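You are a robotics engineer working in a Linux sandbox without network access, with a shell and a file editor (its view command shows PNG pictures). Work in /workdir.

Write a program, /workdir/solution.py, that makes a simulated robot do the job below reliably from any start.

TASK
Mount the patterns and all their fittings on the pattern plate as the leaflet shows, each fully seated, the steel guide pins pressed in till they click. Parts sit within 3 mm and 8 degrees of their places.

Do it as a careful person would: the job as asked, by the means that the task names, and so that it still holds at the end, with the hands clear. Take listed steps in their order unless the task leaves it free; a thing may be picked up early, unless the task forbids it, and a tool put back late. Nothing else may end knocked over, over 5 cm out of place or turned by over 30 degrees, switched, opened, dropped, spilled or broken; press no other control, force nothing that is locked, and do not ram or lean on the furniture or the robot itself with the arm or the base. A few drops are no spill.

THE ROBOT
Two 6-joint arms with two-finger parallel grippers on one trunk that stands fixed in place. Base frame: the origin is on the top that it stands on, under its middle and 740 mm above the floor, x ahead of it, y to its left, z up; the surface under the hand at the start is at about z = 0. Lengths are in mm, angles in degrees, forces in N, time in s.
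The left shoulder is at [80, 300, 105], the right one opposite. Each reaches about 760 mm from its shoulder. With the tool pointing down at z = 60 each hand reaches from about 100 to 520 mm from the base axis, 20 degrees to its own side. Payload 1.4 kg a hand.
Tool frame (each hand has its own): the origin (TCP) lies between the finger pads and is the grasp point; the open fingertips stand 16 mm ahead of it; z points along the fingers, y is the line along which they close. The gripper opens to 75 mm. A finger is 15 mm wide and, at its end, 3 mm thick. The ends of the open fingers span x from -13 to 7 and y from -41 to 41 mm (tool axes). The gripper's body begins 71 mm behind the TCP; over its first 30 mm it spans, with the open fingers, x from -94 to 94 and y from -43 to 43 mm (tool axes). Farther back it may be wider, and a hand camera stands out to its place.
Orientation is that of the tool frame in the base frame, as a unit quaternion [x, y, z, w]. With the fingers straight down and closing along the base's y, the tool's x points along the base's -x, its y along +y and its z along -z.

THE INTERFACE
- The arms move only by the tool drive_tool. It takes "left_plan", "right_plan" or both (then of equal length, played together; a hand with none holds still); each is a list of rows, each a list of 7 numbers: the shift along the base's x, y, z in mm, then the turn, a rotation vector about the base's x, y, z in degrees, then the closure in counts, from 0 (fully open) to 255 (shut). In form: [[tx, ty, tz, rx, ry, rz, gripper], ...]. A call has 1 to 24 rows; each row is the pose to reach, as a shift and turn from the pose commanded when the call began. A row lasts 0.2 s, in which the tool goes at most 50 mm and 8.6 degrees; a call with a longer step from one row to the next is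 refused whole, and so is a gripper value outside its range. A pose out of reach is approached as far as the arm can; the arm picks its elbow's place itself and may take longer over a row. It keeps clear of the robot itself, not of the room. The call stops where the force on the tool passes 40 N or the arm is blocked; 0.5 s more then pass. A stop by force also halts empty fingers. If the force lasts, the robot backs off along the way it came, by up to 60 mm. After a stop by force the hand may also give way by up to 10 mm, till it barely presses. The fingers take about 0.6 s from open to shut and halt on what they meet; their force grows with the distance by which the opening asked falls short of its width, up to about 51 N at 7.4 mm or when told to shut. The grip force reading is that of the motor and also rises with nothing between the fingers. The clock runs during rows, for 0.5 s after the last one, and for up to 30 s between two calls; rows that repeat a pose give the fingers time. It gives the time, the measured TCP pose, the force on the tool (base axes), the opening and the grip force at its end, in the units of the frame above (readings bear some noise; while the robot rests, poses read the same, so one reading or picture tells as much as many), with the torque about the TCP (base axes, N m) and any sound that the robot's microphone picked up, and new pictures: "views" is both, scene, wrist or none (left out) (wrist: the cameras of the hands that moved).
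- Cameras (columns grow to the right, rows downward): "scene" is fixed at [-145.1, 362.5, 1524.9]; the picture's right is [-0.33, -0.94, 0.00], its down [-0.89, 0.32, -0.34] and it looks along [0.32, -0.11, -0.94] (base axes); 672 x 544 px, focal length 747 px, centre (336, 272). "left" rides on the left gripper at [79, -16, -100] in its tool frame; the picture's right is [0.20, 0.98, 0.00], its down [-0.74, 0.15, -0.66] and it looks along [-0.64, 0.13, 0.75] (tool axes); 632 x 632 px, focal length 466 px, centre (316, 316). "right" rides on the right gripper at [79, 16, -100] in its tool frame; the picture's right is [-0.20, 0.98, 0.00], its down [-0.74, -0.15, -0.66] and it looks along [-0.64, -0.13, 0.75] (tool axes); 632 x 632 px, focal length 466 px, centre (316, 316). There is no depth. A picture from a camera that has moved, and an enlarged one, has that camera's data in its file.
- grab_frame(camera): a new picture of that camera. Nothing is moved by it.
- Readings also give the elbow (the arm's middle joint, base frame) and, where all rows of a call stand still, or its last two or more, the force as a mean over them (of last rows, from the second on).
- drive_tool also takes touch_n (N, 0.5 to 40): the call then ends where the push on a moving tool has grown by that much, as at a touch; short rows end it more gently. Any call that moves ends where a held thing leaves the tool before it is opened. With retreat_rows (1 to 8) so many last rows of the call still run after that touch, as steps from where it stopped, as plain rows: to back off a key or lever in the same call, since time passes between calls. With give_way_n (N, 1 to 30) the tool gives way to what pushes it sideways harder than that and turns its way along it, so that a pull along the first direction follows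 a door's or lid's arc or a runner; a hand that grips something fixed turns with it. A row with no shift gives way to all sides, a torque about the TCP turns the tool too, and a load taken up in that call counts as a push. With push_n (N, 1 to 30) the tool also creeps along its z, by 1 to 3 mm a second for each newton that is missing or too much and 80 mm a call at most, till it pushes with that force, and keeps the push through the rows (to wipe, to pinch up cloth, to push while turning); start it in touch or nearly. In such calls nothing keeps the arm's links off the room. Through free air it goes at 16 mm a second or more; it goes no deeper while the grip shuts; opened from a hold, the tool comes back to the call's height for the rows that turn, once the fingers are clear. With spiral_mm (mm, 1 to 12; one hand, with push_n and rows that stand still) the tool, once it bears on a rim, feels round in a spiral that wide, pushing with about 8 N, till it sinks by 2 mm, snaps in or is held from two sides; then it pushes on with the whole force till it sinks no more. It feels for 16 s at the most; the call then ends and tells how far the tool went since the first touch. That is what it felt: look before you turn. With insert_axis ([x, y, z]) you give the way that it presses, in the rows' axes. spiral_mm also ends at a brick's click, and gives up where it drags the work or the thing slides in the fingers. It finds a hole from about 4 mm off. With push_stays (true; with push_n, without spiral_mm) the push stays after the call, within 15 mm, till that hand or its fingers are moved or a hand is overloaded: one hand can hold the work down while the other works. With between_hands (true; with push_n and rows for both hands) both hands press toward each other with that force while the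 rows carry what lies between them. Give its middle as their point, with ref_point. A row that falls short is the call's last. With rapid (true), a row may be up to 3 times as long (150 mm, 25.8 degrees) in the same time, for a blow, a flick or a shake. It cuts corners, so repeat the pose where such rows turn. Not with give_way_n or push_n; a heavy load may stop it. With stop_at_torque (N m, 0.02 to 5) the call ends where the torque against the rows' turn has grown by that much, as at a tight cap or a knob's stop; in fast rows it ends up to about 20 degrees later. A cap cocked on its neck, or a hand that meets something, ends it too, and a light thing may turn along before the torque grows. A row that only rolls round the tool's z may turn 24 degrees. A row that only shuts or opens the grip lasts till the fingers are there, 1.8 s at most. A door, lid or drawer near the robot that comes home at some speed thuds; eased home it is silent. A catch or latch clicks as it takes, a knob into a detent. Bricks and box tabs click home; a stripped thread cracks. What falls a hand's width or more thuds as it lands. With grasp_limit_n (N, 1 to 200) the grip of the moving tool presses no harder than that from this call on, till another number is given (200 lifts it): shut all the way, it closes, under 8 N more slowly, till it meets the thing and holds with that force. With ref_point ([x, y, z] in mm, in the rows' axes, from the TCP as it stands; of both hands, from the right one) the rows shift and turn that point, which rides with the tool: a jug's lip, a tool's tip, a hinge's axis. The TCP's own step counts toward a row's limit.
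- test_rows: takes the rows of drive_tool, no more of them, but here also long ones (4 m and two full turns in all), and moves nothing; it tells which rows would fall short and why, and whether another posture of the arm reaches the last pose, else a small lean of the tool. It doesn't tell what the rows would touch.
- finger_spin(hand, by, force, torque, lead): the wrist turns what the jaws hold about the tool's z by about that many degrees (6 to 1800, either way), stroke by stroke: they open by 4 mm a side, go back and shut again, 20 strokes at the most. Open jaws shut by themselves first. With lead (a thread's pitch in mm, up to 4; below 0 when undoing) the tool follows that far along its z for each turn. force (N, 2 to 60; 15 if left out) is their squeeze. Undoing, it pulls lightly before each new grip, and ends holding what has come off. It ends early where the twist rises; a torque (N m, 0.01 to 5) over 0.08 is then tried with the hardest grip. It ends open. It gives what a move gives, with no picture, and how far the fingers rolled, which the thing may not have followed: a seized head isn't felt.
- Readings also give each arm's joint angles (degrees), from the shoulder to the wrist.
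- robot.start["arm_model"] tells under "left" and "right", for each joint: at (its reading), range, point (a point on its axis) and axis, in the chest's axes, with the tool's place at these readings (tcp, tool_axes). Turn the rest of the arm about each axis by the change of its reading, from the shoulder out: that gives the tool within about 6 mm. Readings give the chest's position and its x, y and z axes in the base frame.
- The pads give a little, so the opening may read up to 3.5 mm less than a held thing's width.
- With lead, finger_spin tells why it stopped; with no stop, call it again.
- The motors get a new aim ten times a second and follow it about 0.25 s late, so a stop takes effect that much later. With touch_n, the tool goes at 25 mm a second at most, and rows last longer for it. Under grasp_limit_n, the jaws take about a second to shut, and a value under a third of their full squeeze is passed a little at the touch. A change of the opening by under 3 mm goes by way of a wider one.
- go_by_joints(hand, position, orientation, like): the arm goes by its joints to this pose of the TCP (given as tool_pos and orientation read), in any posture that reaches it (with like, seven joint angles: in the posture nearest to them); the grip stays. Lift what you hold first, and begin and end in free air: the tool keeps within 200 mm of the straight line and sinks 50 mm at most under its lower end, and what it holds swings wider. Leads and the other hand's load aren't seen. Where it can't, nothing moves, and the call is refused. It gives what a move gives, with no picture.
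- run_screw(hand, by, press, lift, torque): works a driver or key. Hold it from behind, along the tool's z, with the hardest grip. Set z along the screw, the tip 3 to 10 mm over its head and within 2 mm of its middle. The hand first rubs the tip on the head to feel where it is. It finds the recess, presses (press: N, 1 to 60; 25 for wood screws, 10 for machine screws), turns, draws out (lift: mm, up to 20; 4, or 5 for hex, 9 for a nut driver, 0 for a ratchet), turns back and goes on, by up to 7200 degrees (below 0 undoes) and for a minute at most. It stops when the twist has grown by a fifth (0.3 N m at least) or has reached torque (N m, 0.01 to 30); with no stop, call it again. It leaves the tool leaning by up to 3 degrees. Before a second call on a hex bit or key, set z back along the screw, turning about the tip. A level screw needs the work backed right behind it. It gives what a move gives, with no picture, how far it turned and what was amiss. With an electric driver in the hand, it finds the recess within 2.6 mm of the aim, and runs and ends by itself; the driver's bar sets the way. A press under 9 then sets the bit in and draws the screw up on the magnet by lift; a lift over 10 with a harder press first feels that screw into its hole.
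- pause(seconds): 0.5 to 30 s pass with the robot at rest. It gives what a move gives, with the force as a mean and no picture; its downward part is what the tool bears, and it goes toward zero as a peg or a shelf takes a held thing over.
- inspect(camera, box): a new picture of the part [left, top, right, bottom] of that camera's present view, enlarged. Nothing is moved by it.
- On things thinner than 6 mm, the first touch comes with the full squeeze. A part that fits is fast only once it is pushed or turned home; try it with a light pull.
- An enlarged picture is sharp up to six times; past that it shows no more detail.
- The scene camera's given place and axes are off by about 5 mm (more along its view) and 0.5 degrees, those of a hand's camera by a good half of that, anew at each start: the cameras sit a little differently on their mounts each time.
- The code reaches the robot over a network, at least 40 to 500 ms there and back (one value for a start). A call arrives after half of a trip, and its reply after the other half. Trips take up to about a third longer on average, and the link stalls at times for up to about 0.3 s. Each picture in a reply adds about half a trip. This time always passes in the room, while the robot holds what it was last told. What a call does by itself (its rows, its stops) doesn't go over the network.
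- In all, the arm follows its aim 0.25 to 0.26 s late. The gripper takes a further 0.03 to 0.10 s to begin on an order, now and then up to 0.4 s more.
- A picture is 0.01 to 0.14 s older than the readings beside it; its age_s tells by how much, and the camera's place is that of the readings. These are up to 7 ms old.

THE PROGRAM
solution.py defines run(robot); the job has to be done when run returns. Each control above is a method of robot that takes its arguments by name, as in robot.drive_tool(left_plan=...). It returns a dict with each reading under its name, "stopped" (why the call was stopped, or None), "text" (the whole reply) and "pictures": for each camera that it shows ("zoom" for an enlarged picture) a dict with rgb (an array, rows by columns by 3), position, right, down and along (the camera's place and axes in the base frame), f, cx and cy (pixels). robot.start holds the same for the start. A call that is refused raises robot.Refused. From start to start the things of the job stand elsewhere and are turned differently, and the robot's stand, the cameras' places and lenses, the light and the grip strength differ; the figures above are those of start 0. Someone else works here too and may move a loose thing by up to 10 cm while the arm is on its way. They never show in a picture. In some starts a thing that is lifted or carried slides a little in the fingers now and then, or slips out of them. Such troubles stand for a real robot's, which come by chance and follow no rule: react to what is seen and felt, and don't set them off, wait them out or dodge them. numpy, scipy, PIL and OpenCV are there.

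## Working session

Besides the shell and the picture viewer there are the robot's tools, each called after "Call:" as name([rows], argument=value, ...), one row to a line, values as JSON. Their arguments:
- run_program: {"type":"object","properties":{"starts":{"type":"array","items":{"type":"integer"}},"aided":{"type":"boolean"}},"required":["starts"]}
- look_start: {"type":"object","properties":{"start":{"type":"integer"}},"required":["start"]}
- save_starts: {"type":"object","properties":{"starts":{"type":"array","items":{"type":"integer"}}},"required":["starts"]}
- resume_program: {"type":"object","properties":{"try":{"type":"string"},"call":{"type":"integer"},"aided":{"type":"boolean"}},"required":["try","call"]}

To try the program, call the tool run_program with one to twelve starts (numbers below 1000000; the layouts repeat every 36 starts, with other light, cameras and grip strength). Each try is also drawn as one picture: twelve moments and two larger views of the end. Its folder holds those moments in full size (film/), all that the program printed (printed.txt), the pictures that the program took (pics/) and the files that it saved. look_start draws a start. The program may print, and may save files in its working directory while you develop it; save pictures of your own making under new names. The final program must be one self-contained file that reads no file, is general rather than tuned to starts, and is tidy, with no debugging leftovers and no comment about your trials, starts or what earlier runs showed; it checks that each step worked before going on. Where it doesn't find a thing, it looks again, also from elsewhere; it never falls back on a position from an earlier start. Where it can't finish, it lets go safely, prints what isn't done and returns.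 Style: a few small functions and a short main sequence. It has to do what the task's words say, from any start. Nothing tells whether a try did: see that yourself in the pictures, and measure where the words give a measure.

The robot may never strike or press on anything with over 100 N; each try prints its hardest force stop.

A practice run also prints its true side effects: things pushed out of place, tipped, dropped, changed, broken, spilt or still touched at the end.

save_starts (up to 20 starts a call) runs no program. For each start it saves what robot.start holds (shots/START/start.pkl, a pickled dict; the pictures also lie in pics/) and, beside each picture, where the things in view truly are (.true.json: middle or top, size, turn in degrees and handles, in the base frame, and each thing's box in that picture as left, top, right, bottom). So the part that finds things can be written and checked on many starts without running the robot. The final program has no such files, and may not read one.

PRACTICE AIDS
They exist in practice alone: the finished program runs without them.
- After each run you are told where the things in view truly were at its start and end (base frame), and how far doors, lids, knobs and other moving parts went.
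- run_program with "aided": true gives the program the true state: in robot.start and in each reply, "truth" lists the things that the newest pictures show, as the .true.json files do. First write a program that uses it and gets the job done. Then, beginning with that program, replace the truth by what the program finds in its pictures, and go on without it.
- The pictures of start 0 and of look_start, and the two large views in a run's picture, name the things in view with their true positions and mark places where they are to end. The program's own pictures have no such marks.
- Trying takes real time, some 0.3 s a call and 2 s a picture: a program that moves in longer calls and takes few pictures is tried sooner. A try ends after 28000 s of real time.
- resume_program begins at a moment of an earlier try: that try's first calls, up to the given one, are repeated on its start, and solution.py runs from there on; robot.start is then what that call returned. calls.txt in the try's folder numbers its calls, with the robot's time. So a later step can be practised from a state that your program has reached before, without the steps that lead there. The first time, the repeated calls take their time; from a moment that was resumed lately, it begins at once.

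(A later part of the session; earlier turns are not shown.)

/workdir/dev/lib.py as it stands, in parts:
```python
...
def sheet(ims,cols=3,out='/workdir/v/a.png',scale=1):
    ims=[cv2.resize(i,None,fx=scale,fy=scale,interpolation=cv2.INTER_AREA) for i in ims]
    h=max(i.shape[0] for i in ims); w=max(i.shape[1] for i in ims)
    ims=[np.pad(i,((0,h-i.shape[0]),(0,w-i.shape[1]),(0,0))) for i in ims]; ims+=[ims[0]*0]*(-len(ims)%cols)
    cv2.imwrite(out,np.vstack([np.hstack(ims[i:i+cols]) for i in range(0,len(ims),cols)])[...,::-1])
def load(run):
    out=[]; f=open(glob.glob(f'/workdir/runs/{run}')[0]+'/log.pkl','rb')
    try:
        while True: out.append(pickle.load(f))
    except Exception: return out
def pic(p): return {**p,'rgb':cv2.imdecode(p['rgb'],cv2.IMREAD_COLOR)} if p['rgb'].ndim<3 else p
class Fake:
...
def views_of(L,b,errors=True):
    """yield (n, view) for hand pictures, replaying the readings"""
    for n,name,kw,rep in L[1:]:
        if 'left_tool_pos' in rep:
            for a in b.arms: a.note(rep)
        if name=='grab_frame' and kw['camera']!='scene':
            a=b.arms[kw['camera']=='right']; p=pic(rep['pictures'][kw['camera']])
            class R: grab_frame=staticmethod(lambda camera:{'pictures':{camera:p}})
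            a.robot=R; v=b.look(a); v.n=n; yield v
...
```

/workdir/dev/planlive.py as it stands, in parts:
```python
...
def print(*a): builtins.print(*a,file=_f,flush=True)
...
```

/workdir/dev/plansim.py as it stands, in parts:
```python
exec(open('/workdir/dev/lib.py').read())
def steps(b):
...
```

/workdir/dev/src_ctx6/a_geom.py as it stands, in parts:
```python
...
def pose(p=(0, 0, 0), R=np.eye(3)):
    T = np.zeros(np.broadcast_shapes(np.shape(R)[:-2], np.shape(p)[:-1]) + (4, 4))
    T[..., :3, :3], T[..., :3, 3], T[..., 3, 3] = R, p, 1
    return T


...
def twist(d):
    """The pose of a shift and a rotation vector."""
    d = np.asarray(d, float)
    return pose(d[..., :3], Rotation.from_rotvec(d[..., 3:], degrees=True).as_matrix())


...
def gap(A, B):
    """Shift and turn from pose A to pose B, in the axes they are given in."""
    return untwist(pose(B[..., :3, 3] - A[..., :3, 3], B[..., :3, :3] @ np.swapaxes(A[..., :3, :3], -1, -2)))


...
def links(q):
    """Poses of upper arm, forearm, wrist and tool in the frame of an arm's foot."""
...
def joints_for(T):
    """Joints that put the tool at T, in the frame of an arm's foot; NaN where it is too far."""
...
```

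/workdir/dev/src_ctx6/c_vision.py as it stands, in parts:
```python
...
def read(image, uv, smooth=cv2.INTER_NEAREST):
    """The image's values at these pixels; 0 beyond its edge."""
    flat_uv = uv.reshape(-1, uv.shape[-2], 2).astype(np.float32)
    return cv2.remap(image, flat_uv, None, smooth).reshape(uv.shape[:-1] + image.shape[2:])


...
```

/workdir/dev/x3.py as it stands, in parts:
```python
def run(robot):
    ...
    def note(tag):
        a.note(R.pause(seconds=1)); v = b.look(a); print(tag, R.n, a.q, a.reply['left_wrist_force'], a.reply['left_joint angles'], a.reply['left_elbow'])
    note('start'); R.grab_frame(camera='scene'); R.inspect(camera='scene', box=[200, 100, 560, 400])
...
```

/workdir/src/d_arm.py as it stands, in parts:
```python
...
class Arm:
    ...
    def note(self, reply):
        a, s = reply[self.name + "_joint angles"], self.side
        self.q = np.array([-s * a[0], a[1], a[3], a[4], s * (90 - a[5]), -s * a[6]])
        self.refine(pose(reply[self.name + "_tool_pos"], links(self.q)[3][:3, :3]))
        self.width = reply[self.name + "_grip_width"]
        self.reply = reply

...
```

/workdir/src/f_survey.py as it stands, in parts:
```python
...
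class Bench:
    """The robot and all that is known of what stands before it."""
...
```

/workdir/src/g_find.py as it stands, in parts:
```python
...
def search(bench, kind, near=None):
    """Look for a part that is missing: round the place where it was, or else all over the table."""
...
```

```bash
cd /workdir; cat runs/037_start22/dbg.txt | head -20 | cut -c1-200; cat runs/037_start22/calls.txt | cut -c1-150 | sed -n 1,64p
```

```text
   [stopped] 59 stopped in row 7 (left hand): the force on the tool passed its limit at 55 N (the readings are from after the stop); the commanded pose is now the measured one
survey 60 55 Counter({'wheel pattern': 1}) [('riser pin', 0.67), ('guide pin', 0.59), ('core print', 0.5)]
special [('core print', array([ 595., -631.,   11.])), ('guide pin', array([  92., -705.,    8.])), ('core print', array([ 119., -235.,   11.]))]
  flange pattern [156. -17.  17.] up 1.0 right c0.2 w38.0 tilt 10 pad [ 0.  0. 27.] final True [ 413. -100.] call 62 q [ 70.   9. 114.  47.   3.   9.]
FAILURE 62 flange pattern no free way for the arm
  flange pattern [156. -17.  17.] up 1.0 right c0.4 w38.0 tilt 10 pad [ 0.  0. 27.] final True [ 413. -100.] call 64 q [ 73.   9. 114.  56.  -8. -79.]
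FAILURE 64 flange pattern no free way for the arm
A flange pattern could not be mounted: no free way for the arm.
FAILURE 66 wheel pattern it is nowhere to be seen
FAILURE 68 wheel pattern it is nowhere to be seen
A wheel pattern could not be mounted: it is nowhere to be seen.
  guide pin [  92. -705.    8.] up 0.0 right c58.0 w16.0 tilt 0 pad [ 0.  0. 34.] final False [ 153. -652.] call 70 q [-87.  42.  70.  68.   2.   6.]
FAILURE 70 guide pin no free way for the arm
  guide pin [  92. -705.    8.] up 0.0 right c46.0 w16.0 tilt 0 pad [-4.  0. 43.] final False [ 350. -407.] call 72 q [-87.  45.  65.  70.   2.   6.]
FAILURE 72 guide pin no free way for the arm
A guide pin could not be mounted: no free way for the arm.
The hands are not yet clear: no free way for the arm.
The hands are not yet clear: no free way for the arm.
The hands are not yet clear: no free way for the arm.
The hands are not yet clear: no free way for the arm.
1 2.4 s drive_tool
2 4.6 s drive_tool
3 9.8 s drive_tool
4 13.5 s drive_tool
5 13.6 s grab_frame
6 20.1 s drive_tool
7 21.2 s drive_tool
8 21.3 s grab_frame
9 24.4 s drive_tool
10 24.5 s grab_frame
11 27.8 s drive_tool
12 27.8 s grab_frame
13 29.5 s drive_tool
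14 29.6 s grab_frame
15 31.0 s drive_tool
16 31.8 s drive_tool
17 31.8 s grab_frame
18 33.6 s drive_tool
19 37.4 s drive_tool
20 37.5 s grab_frame
21 38.6 s drive_tool
22 38.7 s grab_frame
23 40.0 s drive_tool
24 40.1 s grab_frame
25 43.1 s drive_tool
26 43.1 s grab_frame
27 46.2 s drive_tool
28 46.3 s grab_frame
29 48.4 s drive_tool
30 49.6 s drive_tool
31 49.6 s grab_frame
32 52.1 s drive_tool
33 52.1 s grab_frame
34 55.4 s drive_tool
35 55.4 s grab_frame
36 57.5 s drive_tool
37 57.5 s grab_frame
38 60.4 s drive_tool
39 60.4 s grab_frame
40 62.6 s drive_tool
41 62.7 s grab_frame
42 66.0 s drive_tool
43 66.0 s grab_frame
44 68.1 s drive_tool
45 68.1 s grab_frame
46 71.5 s drive_tool
47 71.6 s grab_frame
48 76.2 s drive_tool
49 77.2 s drive_tool
50 77.3 s grab_frame
51 81.1 s drive_tool
52 81.1 s grab_frame
53 83.4 s drive_tool
54 83.4 s grab_frame
55 89.1 s drive_tool
56 91.7 s drive_tool
57 96.9 s drive_tool
58 97.0 s grab_frame
59 102.7 s drive_tool
60 132.0 s drive_tool
61 150.3 s drive_tool
62 151.3 s drive_tool
63 153.7 s drive_tool
64 154.6 s drive_tool
```

View /workdir/runs/037_start22/film.png

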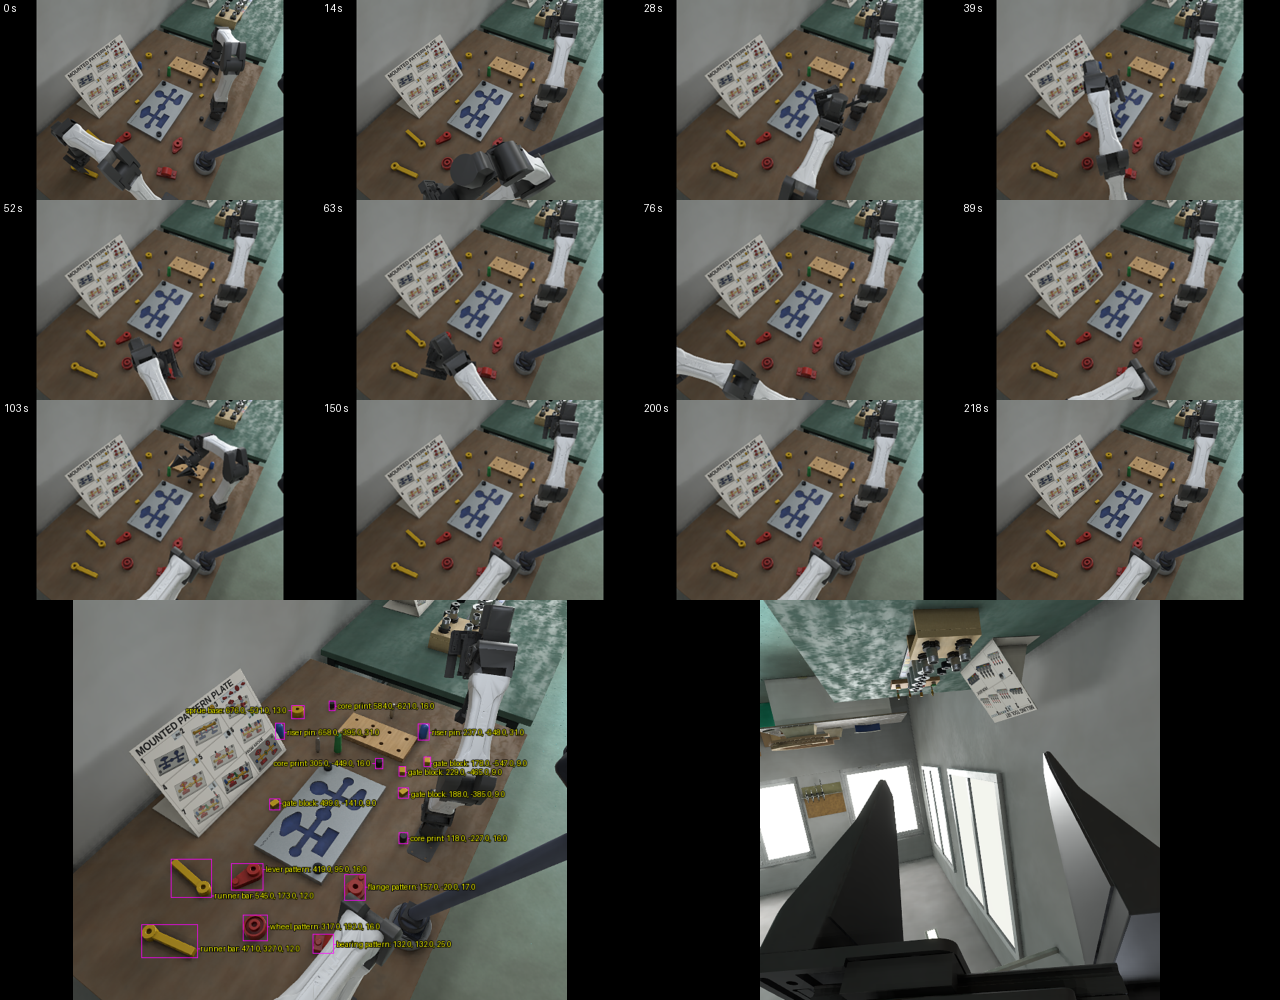

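```bash
cd /workdir; cat > /tmp/p.py <<'EOF'
exec(open('/workdir/dev/lib.py').read())
np.set_printoptions(precision=0)
L=load('037_start22'); b=Bench(Fake(L)); print(b.table,b.leaflet.pose[:2,3])
for n,name,kw,rep in L[1:]:
    if name=='drive_tool' and (n<8 or 46<n<63):
        for a in b.arms: a.note(rep)
        k=list(kw)[0]; print(n,k,len(kw[k]),b.arms[0].q,b.arms[1].q,rep['left_elbow'],rep['left_tool_pos'],rep['left_wrist_force'],rep['stopped'], rep['text'][:300].replace('\n',' ') if 'short' in rep['text'] else '')
EOF
python3 /tmp/p.py
```

```text
[[ -70 -870]
 [ 830  460]] [ 610. -140.]
1 left_plan 8 [-1.  3. 79. 76.  0. -0.] [-59.   1. 104.  75.   0. -59.] [92.5, 301.1, 367.4] [376.3, 295.9, 221.7] [1.3, 0.1, 0.5] None 
2 right_plan 8 [-1.  3. 79. 76.  0. -0.] [-59.  -9.  94.  73.   0. -59.] [92.5, 301.1, 367.4] [376.3, 295.9, 221.6] [0.4, 0.4, 1.8] None 
3 left_plan 23 [ 48. -39.  70.  81. -15. -11.] [-59.  -9.  94.  73.   0. -59.] [-27.0, 185.0, 312.3] [122.6, 423.7, 418.2] [-0.7, 0.9, -1.1] None clock: 9.8 left_tool_pos: [122.6, 423.7, 418.2] left_orientation: [-0.469, 0.686, 0.28, 0.48] left_wrist_force: [-0.7, 0.9, -1.1] left_wrist_torque: [0.0, 0.04, -0.08] left_grip_width: 74.6 left_finger_force: 0.0 left_joint angles: [-53.5, -38.6, 0.0, 70.4, 81.0, 100.3, 8.4] left_elbow: [-27.0, 185.
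4 right_plan 16 [ 56. -39.  71.  81.  -8.  -7.] [-71. -30.  76.  75.  -1.  -1.] [-28.7, 185.9, 311.0] [122.7, 423.5, 418.2] [-0.2, 0.1, 0.0] None 
6 left_plan 24 [-75.  25.  54.  69. -20. -52.] [-71. -30.  75.  75.  -1.  -1.] [96.1, 173.5, 346.2] [206.8, -144.6, 233.8] [1.4, -5.8, 4.2] None 
7 left_plan 3 [-76.  26.  53.  69. -20. -52.] [-71. -30.  75.  75.  -1.  -1.] [92.8, 172.3, 340.4] [197.1, -150.2, 230.5] [-0.7, 1.2, -2.5] None 
48 left_plan 24 [ 19.  40.  40.  78.  11. 117.] [-71. -30.  75.  75.  -1.  -0.] [239.7, 359.0, 306.9] [557.9, 481.3, 187.8] [-7.8, -3.3, -5.3] None clock: 76.2 left_tool_pos: [557.9, 481.3, 187.8] left_orientation: [0.751, 0.628, 0.139, 0.152] left_wrist_force: [-7.8, -3.3, -5.3] left_wrist_torque: [0.02, -0.03, 0.04] left_grip_width: 74.6 left_finger_force: 0.0 left_joint angles: [-19.1, 40.2, 0.0, 39.9, 78.4, 79.5, -117.3] left_elbow: [239.7,
49 left_plan 2 [ 19.  40.  40.  79.  10. 117.] [-71. -30.  75.  75.  -0.  -0.] [239.7, 359.0, 306.9] [558.4, 480.0, 188.2] [-2.0, -0.7, -0.5] None 
51 left_plan 12 [-29.  -2. 107.  54. -40. 104.] [-71. -30.  75.  75.  -1.  -0.] [71.4, 293.3, 370.4] [420.0, 262.0, 202.1] [0.9, -0.1, 1.3] None 
53 left_plan 8 [-50. -12. 114.  64. -27.  85.] [-71. -30.  75.  75.  -1.  -0.] [37.0, 327.0, 363.4] [316.1, 169.5, 172.5] [0.8, -1.4, 0.1] None 
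55 left_plan 24 [ 62. -19.  98.  47.  21.  28.] [-71. -30.  75.  75.  -0.  -0.] [30.2, 238.1, 354.2] [250.4, 574.0, 292.4] [2.8, 2.6, 3.2] None 
56 left_plan 10 [ 85. -34. 105.  35.  19.  -5.] [-71. -30.  75.  75.  -1.  -0.] [47.8, 175.8, 328.0] [143.5, 589.0, 350.8] [0.9, -0.5, 1.1] None 
57 right_plan 23 [ 85. -34. 105.  35.  19.  -5.] [-35.  -8. 112.  77. -50.  89.] [47.8, 175.8, 328.0] [143.4, 589.0, 350.7] [0.3, 0.8, 0.5] None 
59 left_plan 19 [ 83. -33. 116.  17.  13. -29.] [-35.  -8. 112.  77. -50.  89.] [39.5, 178.5, 326.3] [160.1, 623.9, 334.2] [-0.1, -0.5, 0.2] stopped in row 7 (left hand): the force on the tool passed its limit at 55 N (the readings are from after the stop); the commanded pose is now the measured one 
60 right_plan 23 [ 83. -33. 116.  16.  13. -29.] [-69. -30.  75.  75.   0.   0.] [39.5, 178.5, 326.3] [160.3, 624.7, 337.6] [-0.5, -3.3, -0.5] None 
61 left_plan 2 [ 83. -33. 116.  16.  13. -29.] [-70. -30.  75.  75.   0.  -0.] [39.5, 178.5, 326.3] [160.4, 624.7, 337.6] [-0.4, -3.5, 1.1] None 
62 right_plan 2 [ 83. -33. 116.  16.  13. -29.] [-70. -30.  75.  75.   0.  -0.] [39.5, 178.5, 326.3] [160.4, 624.7, 337.6] [-1.2, -2.8, 0.7] None 
```

```bash
cd /workdir; cat > /tmp/p.py <<'EOF'
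exec(open('/workdir/dev/lib.py').read())
np.set_printoptions(precision=0)
L=load('037_start22'); b=Bench(Fake(L)); print({k:v for k,v in L[0][3]['pictures']['scene'].items() if k!='rgb'})
for n,name,kw,rep in L[1:]:
    if n in (3,48,55,56,59): print(n,[l for l in rep['text'].split('\n') if not l.startswith(('left_','right_','chest','clock'))])
P=[(n,k,pic(p)) for n,_,_,r in L for k,p in r['pictures'].items()]
print([(n,k) for n,k,_ in P])
sheet([p['rgb'] for n,k,p in P if n in (0,5,47,50)],3,scale=.8)
EOF
python3 /tmp/p.py
```

```text
{'position': array([-22., 421., 980.]), 'right': array([-1., -1.,  0.]), 'down': array([-0.,  1., -1.]), 'along': array([ 0., -1., -1.]), 'f': 554.0, 'cx': 336.0, 'cy': 272.0, 'age_s': 0.031}
3 ['left hand out of reach, approached as far as the arm can: row 18 (row 18: joint 4 at its end (1 is at the shoulder); short by 6.0 mm and 3.0 degrees)', "left joints allow a turn about the tool's z of: [0.0, 0.0]"]
48 ['left hand out of reach, approached as far as the arm can: row 20 (row 20: joint 6 at its end (1 is at the shoulder); short by 13.0 mm and 6.0 degrees)', "left joints allow a turn about the tool's z of: [0.0, -20.0]"]
55 ["left joints allow a turn about the tool's z of: [90.0, -150.0]"]
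56 ["left joints allow a turn about the tool's z of: [120.0, -110.0]"]
59 ["left joints allow a turn about the tool's z of: [140.0, -90.0]", 'stops so far: 1, the hardest at 55 N', 'stopped in row 7 (left hand): the force on the tool passed its limit at 55 N (the readings are from after the stop); the commanded pose is now the measured one']
[(0, 'scene'), (0, 'right'), (0, 'left'), (5, 'scene'), (8, 'left'), (10, 'left'), (12, 'left'), (14, 'left'), (17, 'left'), (20, 'left'), (22, 'left'), (24, 'left'), (26, 'left'), (28, 'left'), (31, 'left'), (33, 'left'), (35, 'left'), (37, 'left'), (39, 'left'), (41, 'left'), (43, 'left'), (45, 'left'), (47, 'left'), (50, 'left'), (52, 'left'), (54, 'left'), (58, 'right')]
```

View /workdir/v/a.png

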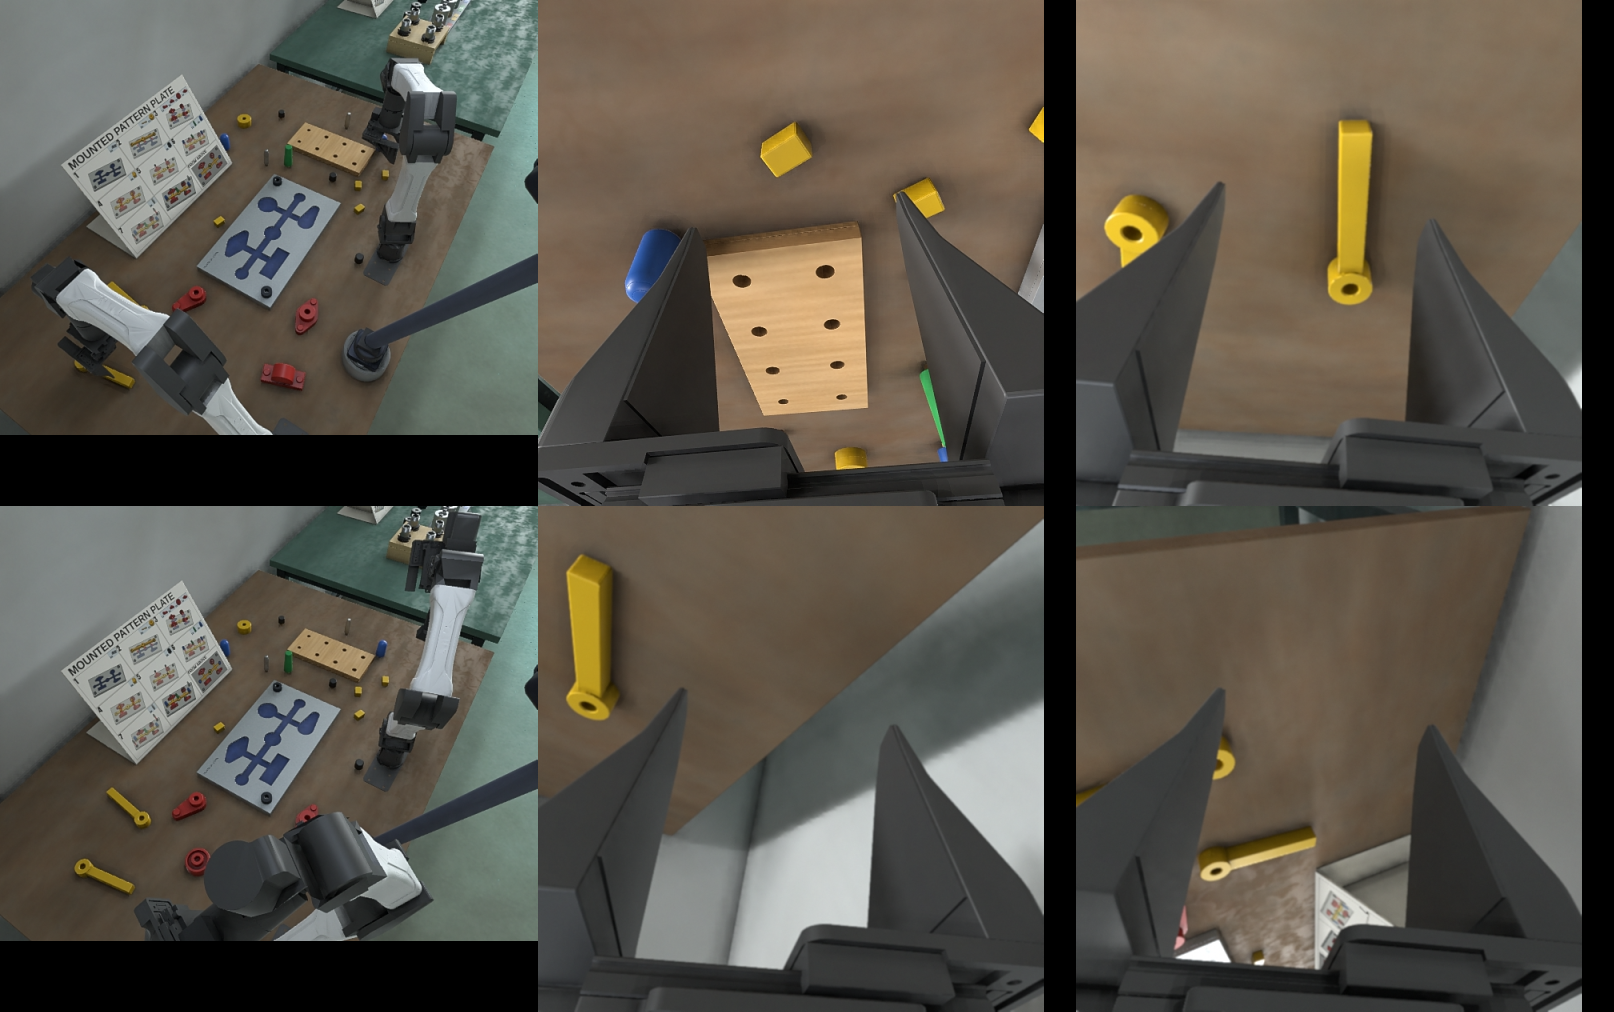

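```bash
cd /workdir; cat > /tmp/p.py <<'EOF'
exec(open('/workdir/dev/lib.py').read())
np.set_printoptions(precision=0)
L=load('037_start22'); b=Bench(Fake(L)); a=b.arms[0]; C=links(a.q)[3]
for n,name,kw,rep in L[1:]:
    if name=='drive_tool' and 'left_plan' in kw:
        P=np.array(kw['left_plan']); Ts=pose(C[:3,3]+P[:,:3],twist(P[:,:6])[:,:3,:3]@C[:3,:3]); C=Ts[-1]; a.note(rep)
        if n==3:
            for T in Ts: print('     ',joints_for(T),T[:3,3])
        print(n,len(P),'aim',joints_for(C),'q',a.q,'off',gap(C,links(a.q)[3]), 'SHORT' if 'short' in rep['text'] else '')
EOF
python3 /tmp/p.py; grep -l 'short by' -r runs/03[27]*/ 2>/dev/null
```

```text
1 8 aim [-0.  3. 79. 76.  0. -0.] q [-1.  3. 79. 76.  0. -0.] off [-1. -1. -1.  0.  1. -0.] 
      [ 0.  2. 79. 76. -0.  2.] [314.   3. 230.]
      [ 1. -1. 79. 76. -2.  6.] [308.  13. 243.]
      [ 2. -5. 80. 76. -4. 12.] [296.  30. 264.]
      [ 3. -9. 80. 76. -6. 18.] [283.  45. 284.]
      [  4. -14.  80.  76.  -8.  24.] [268.  60. 305.]
      [  7. -17.  80.  76.  -9.  26.] [252.  76. 320.]
      [ 12. -18.  79.  76.  -8.  23.] [238.  92. 329.]
      [ 16. -20.  78.  77.  -8.  21.] [223. 105. 339.]
      [ 21. -22.  77.  77.  -7.  18.] [206. 116. 348.]
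      [ 26. -24.  77.  78.  -6.  16.] [189. 126. 357.]
      [ 31. -26.  76.  78.  -6.  13.] [171. 133. 366.]
      [ 36. -28.  75.  78.  -5.  11.] [153. 138. 375.]
      [ 41. -30.  74.  79.  -4.   8.] [135. 141. 383.]
      [ 46. -32.  73.  79.  -4.   5.] [117. 141. 392.]
      [ 51. -34.  73.  80.  -3.   3.] [100. 139. 400.]
      [ 56. -36.  72.  80.  -2.  -0.] [ 83. 135. 407.]
      [ 61. -38.  71.  80.  -2.  -3.] [ 68. 128. 415.]
      [-114.  -22.   73.  197.    1.  174.] [ 55. 121. 421.]
      [ 68. -35.  73.  78.  -0.  -3.] [ 64. 158. 408.]
      [ 69. -32.  74.  76.  -0.  -1.] [ 68. 181. 397.]
      [ 70. -30.  75.  75.  -0.  -0.] [ 70. 193. 391.]
      [ 70. -30.  75.  75.  -0.  -0.] [ 70. 193. 391.]
      [ 70. -30.  75.  75.  -0.  -0.] [ 70. 193. 391.]
3 23 aim [ 70. -30.  75.  75.  -0.  -0.] q [ 48. -39.  70.  81. -15. -11.] off [ -7. -69.  27.   6.  -6.  -4.] SHORT
6 24 aim [-69.  16.  70.  69. -14. -47.] q [-75.  25.  54.  69. -20. -52.] off [-10. -68.  29.  -8.  -5.   1.] 
7 3 aim [-71.  16.  70.  69. -15. -47.] q [-76.  26.  53.  69. -20. -52.] off [ -9. -67.  29.  -8.  -5.   1.] 
9 11 aim [-59. -30. 107.  62.  10. -58.] q [-75. -22. 100.  54.  -6. -71.] off [ -7. -70.  27.  -5.  -5.   6.] 
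11 17 aim [ -70.  -25.  142.   -4.   -3. -111.] q [ -82.  -12.  109.   17.  -23. -116.] off [-13. -67. 105.   0.  -3.   8.] SHORT
13 23 aim [-12. -29. 135.  29.  64. -91.] q [ -82.  -12.  109.   17.  -23. -116.] off [ -90. -226.   61.   12.  -22.   16.] SHORT
15 24 aim [-15.   6.  81.  74.  48. -97.] q [ -82.  -12.  109.   17.  -23. -116.] off [-200. -201.   12.   -1.  -50.    1.] SHORT
16 7 aim [-15.  28.  78.  78.  63. -97.] q [ -82.  -12.  109.   17.  -23. -116.] off [-246. -173.   92.    7.  -75.    7.] SHORT
18 24 aim [-65. -12.  94.  49.  -7. -47.] q [ -82.  -12.  109.   17.  -23. -116.] off [ -54. -103.   37.  -45.   37.   33.] SHORT
19 23 aim [-33.   2.  77.  79.  17.  82.] q [-42.  16.  48.  87.  27.  -6.] off [ -76. -106.   66.  -16.   46.   61.] SHORT
21 11 aim [-51.  37.  38.  82.  15. 109.] q [-43.  18.  46.  88.  27.  -6.] off [-109.   95.   93.  -10.   65.  100.] SHORT
23 12 aim [-81.  12.  65.  75. -35.  91.] q [-49.  14.  46.  88.  18.  -9.] off [ -7.  59.  -1. -56.  74.  94.] SHORT
25 11 aim [-59.  -3. 110.  32.  -0. 107.] q [-30.  16.  83.  65.  49.  12.] off [-10.  61.   2. -15. 102.  83.] 
27 11 aim [-101.  -37.  126.   68.  -47.   93.] q [-36. -29. 100.  83.  21.  23.] off [ -8.  58.   2. -53.  80.  91.] 
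29 24 aim [-67. -39. 114.  77.   5. -33.] q [ -9. -29. 109.  88.  42.  28.] off [ 90.  45.  14. -14.  -1.  -6.] SHORT
30 8 aim [-60. -40. 111.  79.  17. -60.] q [ -7. -31. 110.  88.  44.  15.] off [100.  57.  -9. -10. -20. -16.] SHORT
32 9 aim [-82. -33. 126.  71.  25. -62.] q [-32. -32. 127.  88.  38.  15.] off [ 99.  54.  -9. -21. -10. -15.] 
34 13 aim [ -61.  -11.  100.   81.   35. -100.] q [-37.  -8.  97.  84.  33. -53.] off [ 98.  56. -10. -12. -20. -14.] 
36 7 aim [-57.   2. 100.  81.  27. -99.] q [-38.   4.  97.  79.  21. -58.] off [ 96.  58.  -7. -11. -17. -19.] 
38 11 aim [-44.  -9.  94.  75.  -7. -97.] q [-26.  -6.  96.  57.  -4. -55.] off [ 97.  56. -13.   9. -15. -21.] 
40 8 aim [ -54.  -35.  120.   82.  -28. -103.] q [-19. -35. 128.  48. -17. -40.] off [100.  55.  -9.  13.  -9. -22.] 
42 13 aim [   1.    3.   93.   77.   -0. -107.] q [  5.  22.  73.  70.  -8. -77.] off [ 99.  56.  -9.  14.  -7. -24.] 
44 11 aim [ -5.  29.  50.  70.  19. -83.] q [  2.  50.  18.  76.  11. -62.] off [ 72.  80. -27.  17. -11.  -7.] SHORT
46 14 aim [ 20. -14. 108.  82.   3. -21.] q [ 28.  -3. 104.  63.   6.   3.] off [ 75.  79. -24.   7. -12. -16.] 
48 24 aim [  2.  20.  70.  58.  -8. 111.] q [ 19.  40.  40.  78.  11. 117.] off [  9.  99. -39. -16.   8.   3.] SHORT
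49 2 aim [  2.  20.  70.  58.  -8. 111.] q [ 19.  40.  40.  79.  10. 117.] off [ 10.  98. -39. -15.   8.   3.] 
51 12 aim [-47.   8.  96.  64. -59.  93.] q [-29.  -2. 107.  54. -40. 104.] off [ 11.  98. -41. -13.   9.   7.] 
53 8 aim [-69.   7.  94.  75. -44.  72.] q [-50. -12. 114.  64. -27.  85.] off [ 14.  98. -41. -11.  12.   6.] 
55 24 aim [ 34. -20.  80.  75. -12.  19.] q [ 62. -19.  98.  47.  21.  28.] off [ 12.  98. -41.  -2. -17.  -3.] 
56 10 aim [ 70. -30.  75.  75.   0.   0.] q [ 85. -34. 105.  35.  19.  -5.] off [ 13.  96. -40.   9. -14.  -1.] 
59 19 aim [ 70. -30.  75.  75.   0.   0.] q [ 83. -33. 116.  17.  13. -29.] off [ 30. 131. -57.   8. -34.  11.] 
61 2 aim [ 70. -30.  75.  75.   0.   0.] q [ 83. -33. 116.  16.  13. -29.] off [ 30. 132. -53.   9. -35.  10.] 
63 2 aim [ 70. -30.  75.  75.   0.   0.] q [ 83. -33. 116.  16.  13. -29.] off [ 30. 132. -53.   9. -35.  10.] 
65 2 aim [ 70. -30.  75.  75.   0.   0.] q [ 83. -33. 116.  16.  13. -29.] off [ 30. 132. -53.   9. -35.  10.] 
67 2 aim [ 70. -30.  75.  75.   0.   0.] q [ 83. -33. 116.  16.  13. -29.] off [ 30. 132. -53.   9. -35.  10.] 
69 2 aim [ 70. -30.  75.  75.   0.   0.] q [ 83. -33. 116.  16.  13. -29.] off [ 30. 132. -53.   9. -35.  10.] 
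71 2 aim [ 70. -30.  75.  75.   0.   0.] q [ 83. -33. 116.  16.  13. -29.] off [ 30. 132. -53.   9. -35.  10.] 
73 2 aim [ 70. -30.  75.  75.   0.   0.] q [ 83. -33. 116.  16.  13. -29.] off [ 30. 132. -53.   9. -35.  10.] 
75 2 aim [ 70. -30.  75.  75.   0.   0.] q [ 83. -33. 116.  16.  13. -29.] off [ 30. 132. -53.   9. -35.  10.] 
77 2 aim [ 70. -30.  75.  75.   0.   0.] q [ 83. -33. 116.  16.  13. -29.] off [ 30. 132. -53.   9. -35.  10.] 
79 2 aim [ 70. -30.  75.  75.   0.   0.] q [ 83. -33. 116.  16.  13. -29.] off [ 30. 132. -53.   9. -35.  10.] 
runs/032_start6/log.pkl
runs/037_start10/log.pkl
runs/037_start13/log.pkl
runs/037_start20/log.pkl
runs/037_start22/log.pkl
```

```bash
cd /workdir; cat > /tmp/p.py <<'EOF'
exec(open('/workdir/dev/lib.py').read())
np.set_printoptions(precision=0)
for run in ('032_start6','037_start10','037_start13','037_start20','037_start22','034_start7'):
  L=load(run); b=Bench(Fake(L)); C={a.name:links(a.q)[3] for a in b.arms}
  for n,name,kw,rep in L[1:]:
    if name=='drive_tool':
        k=list(kw)[0]; a=b.arms[k[0]=='r']; before=links(a.q)[3]; a.note(rep)
        P=np.array(kw[k]); Ts=pose(before[:3,3]+P[:,:3],twist(P[:,:6])[:,:3,:3]@before[:3,:3])
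        if 'short' in rep['text']:
            d=norm(gap(Ts,links(a.q)[3])*(1,1,1,2,2,2),axis=1)
            print(run,n,len(P),'nearest row',d.argmin()+1,round(d.min()),'last',round(d[-1]),'dt %.1f'%(rep['clock']-t0),[l for l in rep['text'].split('\n') if 'short' in l][0][48:200])
    t0=rep.get('clock',0) or t0 if 't0' in dir() else 0
EOF
python3 /tmp/p.py; grep -n 'short' runs/034_start7/printed.txt | cut -c1-250 | head
```

```text
032_start6 137 12 nearest row 12 1 last 1 dt 1.8  arm can: row 4 (row 4: the arm would meet the robot's body; short by 5.0 mm and 1.0 degrees)
032_start6 148 12 nearest row 11 2 last 2 dt 1.7  arm can: row 4 (row 4: the arm would meet the robot's body; short by 5.0 mm and 1.0 degrees)
032_start6 159 12 nearest row 12 1 last 1 dt 1.8  arm can: row 4 (row 4: the arm would meet the robot's body; short by 4.0 mm and 1.0 degrees)
032_start6 170 12 nearest row 11 1 last 2 dt 1.9  arm can: row 4 (row 4: the arm would meet the robot's body; short by 5.0 mm and 1.0 degrees)
032_start6 181 12 nearest row 12 2 last 2 dt 1.9  arm can: row 4 (row 4: the arm would meet the robot's body; short by 5.0 mm and 1.0 degrees)
037_start22 3 23 nearest row 17 10 last 76 dt 5.2  arm can: row 18 (row 18: joint 4 at its end (1 is at the shoulder); short by 6.0 mm and 3.0 degrees)
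037_start22 11 17 nearest row 11 7 last 79 dt 3.4  arm can: row 12 (row 12: the arm would meet the other arm; short by 26.0 mm and 1.0 degrees)
037_start22 13 23 nearest row 1 8 last 189 dt 1.7  arm can: row 1 (row 1: the arm would meet the other arm; short by 7.0 mm and 0.0 degrees)
037_start22 15 24 nearest row 1 7 last 140 dt 1.5  arm can: row 1 (row 1: the arm would meet the other arm; short by 6.0 mm and 1.0 degrees)
037_start22 16 7 nearest row 1 27 last 110 dt 0.8  arm can: row 1 (row 1: the arm would meet the other arm; short by 24.0 mm and 7.0 degrees)
037_start22 18 24 nearest row 1 11 last 327 dt 1.8  arm can: row 1 (row 1: the arm would meet the other arm; short by 10.0 mm and 2.0 degrees)
037_start22 19 23 nearest row 16 5 last 51 dt 3.8  arm can: row 16 (row 16: joint 4 at its end (1 is at the shoulder); short by 4.0 mm and 2.0 degrees)
037_start22 21 11 nearest row 1 7 last 222 dt 1.2  arm can: row 1 (row 1: joint 4 at its end (1 is at the shoulder); short by 5.0 mm and 1.0 degrees)
037_start22 23 12 nearest row 2 9 last 157 dt 1.4  arm can: row 3 (row 3: joint 4 at its end (1 is at the shoulder); short by 10.0 mm and 2.0 degrees)
037_start22 29 24 nearest row 5 2 last 282 dt 2.2  arm can: row 6 (row 6: joint 4 at its end (1 is at the shoulder); short by 7.0 mm and 7.0 degrees)
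037_start22 30 8 nearest row 2 2 last 50 dt 1.2  arm can: row 3 (row 3: joint 4 at its end (1 is at the shoulder); short by 9.0 mm and 7.0 degrees)
037_start22 44 11 nearest row 6 9 last 46 dt 2.1  arm can: row 7 (row 7: the arm can't take that pose from this posture; short by 16.0 mm and 4.0 degrees)
037_start22 48 24 nearest row 19 3 last 88 dt 4.7  arm can: row 20 (row 20: joint 6 at its end (1 is at the shoulder); short by 13.0 mm and 6.0 degrees)Traceback (most recent call last):
  File "/tmp/p.py", line 4, in <module>
    L=load(run); b=Bench(Fake(L)); C={a.name:links(a.q)[3] for a in b.arms}
                   ~~~~~^^^^^^^^^
  File "/workdir/src/f_survey.py", line 41, in __init__
    self.arms = [Arm(robot, "left"), Arm(robot, "right")]
                 ~~~^^^^^^^^^^^^^^^
  File "/workdir/src/d_arm.py", line 44, in __init__
    self.lens = robot.start["pictures"][name]
                ~~~~~~~~~~~~~~~~~~~~~~~^^^^^^
KeyError: 'left'
```

```bash
cd /workdir; cat > /tmp/p.py <<'EOF'
exec(open('/workdir/dev/lib.py').read())
import re
for run in ('037_start13','037_start20'):
  print(run); L=load(run); out=[]
  for n,name,kw,rep in L[1:]:
    if name=='test_rows':
        m=re.search(r'\(row (\d+): ([^;]*);', rep['text']); k=list(kw)[0]
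        out.append(f"{n}{k[0]}:"+(f"{m[1]}/{len(kw[k])}{m[2][-6:]}" if m else 'ok'))
  print(' '.join(out))
print(rep['text'] if name=='test_rows' else [r['text'] for _,nm,_,r in L if nm=='test_rows'][0])
EOF
python3 /tmp/p.py; cut -c1-200 runs/037_start20/dbg.txt | grep -v 'settle\|plate\|peck'; cut -c1-200 runs/037_start13/dbg.txt | grep -v 'settle\|plate\|peck'; ls runs/037*/snap*
```

```text
037_start13
102r:20/22s body 103r:20/22s body 104r:20/22s body 105r:20/22s body 106r:20/22s body 107r:20/22s body 108r:20/22s body 109r:20/22s body 110r:20/22s body 111r:20/22s body 112r:20/22s body 113r:20/22s body 114r:20/22s body 115r:20/22s body 116r:20/22s body 117r:20/22s body 118r:20/22s body 119r:20/22s body 120r:20/22s body 121r:21/22s body 122r:20/22s body 123r:20/22s body 124r:20/22s body 125r:20/22s body 126r:20/22s body 127r:20/22s body 128r:20/22s body 129r:20/22s body 130l:ok 131l:ok 132l:ok 133l:ok 134l:ok 135l:ok
037_start20
132l:9/22ulder) 133l:9/22ulder) 134l:9/22ulder) 135l:9/22ulder) 136l:9/22ulder) 137l:9/22ulder) 138l:9/22ulder) 177l:21/22s body 178l:21/22s body 179l:21/22s body 180l:13/22ulder) 181l:13/22ulder) 182l:14/22ulder) 183l:12/22ulder) 184l:ok 185l:21/22s body 186l:21/22s body 187l:ok 188l:ok 189l:ok 190l:ok 191l:11/22ulder) 192l:14/22ulder) 193l:ok 194l:12/22ulder) 195l:13/22ulder) 196l:13/22ulder) 197l:ok 198l:ok 202l:10/20ulder) 205l:10/22ulder) 206l:10/22ulder) 207l:10/22ulder) 208l:10/22ulder) 209l:10/22ulder) 210l:10/22ulder) 211l:10/22ulder) 212l:10/22ulder) 213l:10/22ulder) 214l:10/22ulder) 215l:10/22ulder) 216l:10/22ulder) 217l:10/22ulder) 218l:10/22ulder) 219l:10/22ulder) 220l:10/22ulder) 221l:10/22ulder) 222l:10/22ulder) 223l:10/22ulder) 224l:10/22ulder) 225l:10/22ulder) 226l:10/22ulder) 227l:10/22ulder) 228l:10/22ulder) 229l:10/22ulder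) 230l:10/22ulder) 231l:10/22ulder) 232l:10/22ulder) 233l:10/22ulder) 234l:10/22ulder) 235l:10/22ulder) 236l:10/22ulder) 237l:10/22ulder) 238l:10/22ulder) 239l:10/22ulder) 240l:10/22ulder) 241l:10/22ulder) 242l:10/22ulder) 243l:10/22ulder) 244l:10/22ulder) 245l:10/22ulder) 246l:10/22ulder) 247l:10/22ulder) 248l:10/22ulder) 249l:10/22ulder) 250l:10/22ulder) 251l:10/22ulder) 252l:10/22ulder) 253l:10/22ulder) 254l:10/22ulder) 255l:10/22ulder) 256l:10/22ulder) 257l:10/22ulder) 258l:10/22ulder) 259l:10/22ulder) 260l:10/22ulder) 261l:10/22ulder) 262l:10/22ulder) 263l:10/22ulder) 264l:10/22ulder) 265l:10/22ulder) 266l:10/22ulder) 267l:10/22ulder) 268l:10/22ulder) 269l:10/22ulder) 270l:10/22ulder) 271l:10/22ulder) 272l:10/22ulder) 273l:10/22ulder) 274l:10/22ulder) 275l:10/22ulder) 276l:10/22ulder) 289l:21/22s body 290l:21/22s body 291l:21/22s body 292l:21/22s body 293l:20/22s body 294l:21/22s body 295l:20/22s body 296l:21/22s body 297l:21/22s body 298l:ok 299l:21/22s body 300l:ok 301l:ok 302l:ok 303l:ok 304l:14/22ulder) 305l:ok 306l:ok 307l:15/22ulder) 308l:ok 309l:ok 310l:ok 311l:ok 314l:10/20ulder) 317r:20/22s body 318r:20/22s body 319r:20/22s body 320r:20/22s body 321r:20/22s body 322r:20/22s body 323r:20/22s body 324r:20/22s body 325r:20/22s body 326r:20/22s body 327r:20/22s body 328r:19/22s body 329r:20/22s body 330r:20/22s body 331r:20/22s body 332r:20/22s body 333r:20/22s body 334r:20/22s body 335r:20/22s body 336r:20/22s body 337r:20/22s body 338r:20/22s body 339r:20/22s body 340r:19/22s body
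left hand would fall short: row 9 (row 9: joint 4 at its end (1 is at the shoulder); short by 98.0 mm and 301.0 degrees; another posture of the arm reaches the last pose)
    new riser pin [ -12.8 -259.    31. ] 0.8 1.0
survey 129 27 Counter() [('guide pin', 0.66), ('wheel pattern', 0.65)]
special [('bearing pattern', array([-30., 212.,  25.])), ('riser pin', array([ -13., -259.,   31.]))]
  runner bar [ 31. 500.  11.] up 1.0 left c2.1 w18.0 tilt 0 pad [ 6.  0. 12.] final True [256.  27.] call 138 q [ 86.  -7. 135.  53.  -1.  57.]
    take [ 1.   1.3  1.5  0.6 -0.2 -0.1] 0.97 [0. 0. 0. 0. 0. 0.]
    grip 17.1 18.0 [ 0.5 -0.3 -0.   0.1  0.  -0. ] [-0.4, 0.5, 0.8]
    held [-0.2 -2.3  0.   0.2  0.9  0.1] 106 5
    held [ 0.3 -1.   3.3 -2.8 -2.4  0.7] 110 0
    held [ 0.1 -0.8  2.8 -2.4 -3.1  0.6] 103 7
    held [-2.5 -0.5  4.5 -1.9 -2.2  0.4] 106 1
   check 173 runner bar [ 2.9 -0.1  1.1 -0.6  0.8 -0.8] 1.9 95 31
  bearing pattern [-30. 212.  25.] up 1.0 left c14.2 w30.0 tilt -30 pad [ 0.  0. 35.] final True [200. 199.] call 196 q [-141.    9.  124.   75.   -3.    5.]
FAILURE 202 bearing pattern it is out of reach
NO PLAN bearing pattern
FAILURE 276 bearing pattern no hand can take it
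    new bearing pattern [-29.1 212.3  25. ] 0.73 1.0
  bearing pattern [-29. 212.  25.] up 1.0 left c18.2 w30.0 tilt -30 pad [ 0.  0. 35.] final True [200. 199.] call 309 q [-141.    9.  125.   75.   -3.    5.]
FAILURE 314 bearing pattern it is out of reach
A bearing pattern could not be mounted: it is out of reach; no hand can take it.
NO PLAN riser pin
  riser pin [471. -11.  31.] up 1.0 right c1.2 w28.0 tilt 20 pad [ 0.  0. 36.] final True [256. -26.] call 340 q [34. 46. 59. 58. -0.  2.]
    take [ 0.2  0.1 -0.1  0.  -0.1 -0.4] 0.99 [-1.   3.8  0.   0.   0.  -0.3]
    grip 27.0 28.0 [-0.1  0.   0.3  0.1  0.  -0.1] [0.9, 0.6, -0.1]
    held [-1.2 -1.3  2.5  0.9  1.9 -0.6] 17 33
   slid? 354 [ 3.9 -1.7 13.7  0.5  7.5 -0.5] 17 33 65 2
    held [ 0.2  0.1 -0.6  0.1  0.  -0.2] 60 8
    holder [ 0.2  0.1  0.  -0.   0.  -0.1] 0.08 6
    held [-0.1 -0.  -0.5 -0.2  0.3 -0. ] 59 6
    holder [ 0.4  0.5  0.1 -0.1  0.   0. ] 0.15 11
   check 369 riser pin [-0.3 -0.1 -0.7 -0.   0.1 -0. ] -0.7 71 1
DONE ['runner bar', 'riser pin']
survey 99 23 Counter() [('wheel pattern', 0.64)]
special [('gate block', array([ 138., -254.,    9.]))]
NO PLAN gate block
  gate block [201. 116.   9.] up 1.0 left c0.0 w18.0 tilt 0 pad [ 0.  0. 12.] final True [335. 296.] call 135 q [-49.   5. 124.  54.  -0. -21.]
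    take [ 0.1 -0.  -1.5 -0.1  0.   0. ] 0.99 [ 0.9 -2.  -0.   0.   0.  -0.1]
    grip 16.8 18.0 [ 0.4  0.3 -0.8 -0.1  0.   0.1] [0.5, 0.2, -0.6]
    held [-1.   0.2 -0.1  0.2  0.5 -0.2] 33 0
    held [-0.8  0.3 -0.2  0.1  0.6  0. ] 34 0
    held [-0.9  0.2 -0.1  0.1  0.9 -0.1] 34 0
   check 162 gate block [ 0.6 -0.3 -0.5  0.8 -0.3  0.9] -0.3 43 1
DONE ['gate block']
runs/037_start10/snap_101.pkl
runs/037_start10/snap_143.pkl
runs/037_start13/snap_99.pkl
runs/037_start20/snap_129.pkl
runs/037_start20/snap_173.pkl
runs/037_start20/snap_314.pkl
runs/037_start22/snap_60.pkl
runs/037_start22/snap_64.pkl
runs/037_start22/snap_68.pkl
runs/037_start6/snap_100.pkl
runs/037_start6/snap_130.pkl
runs/037_start6/snap_140.pkl
```

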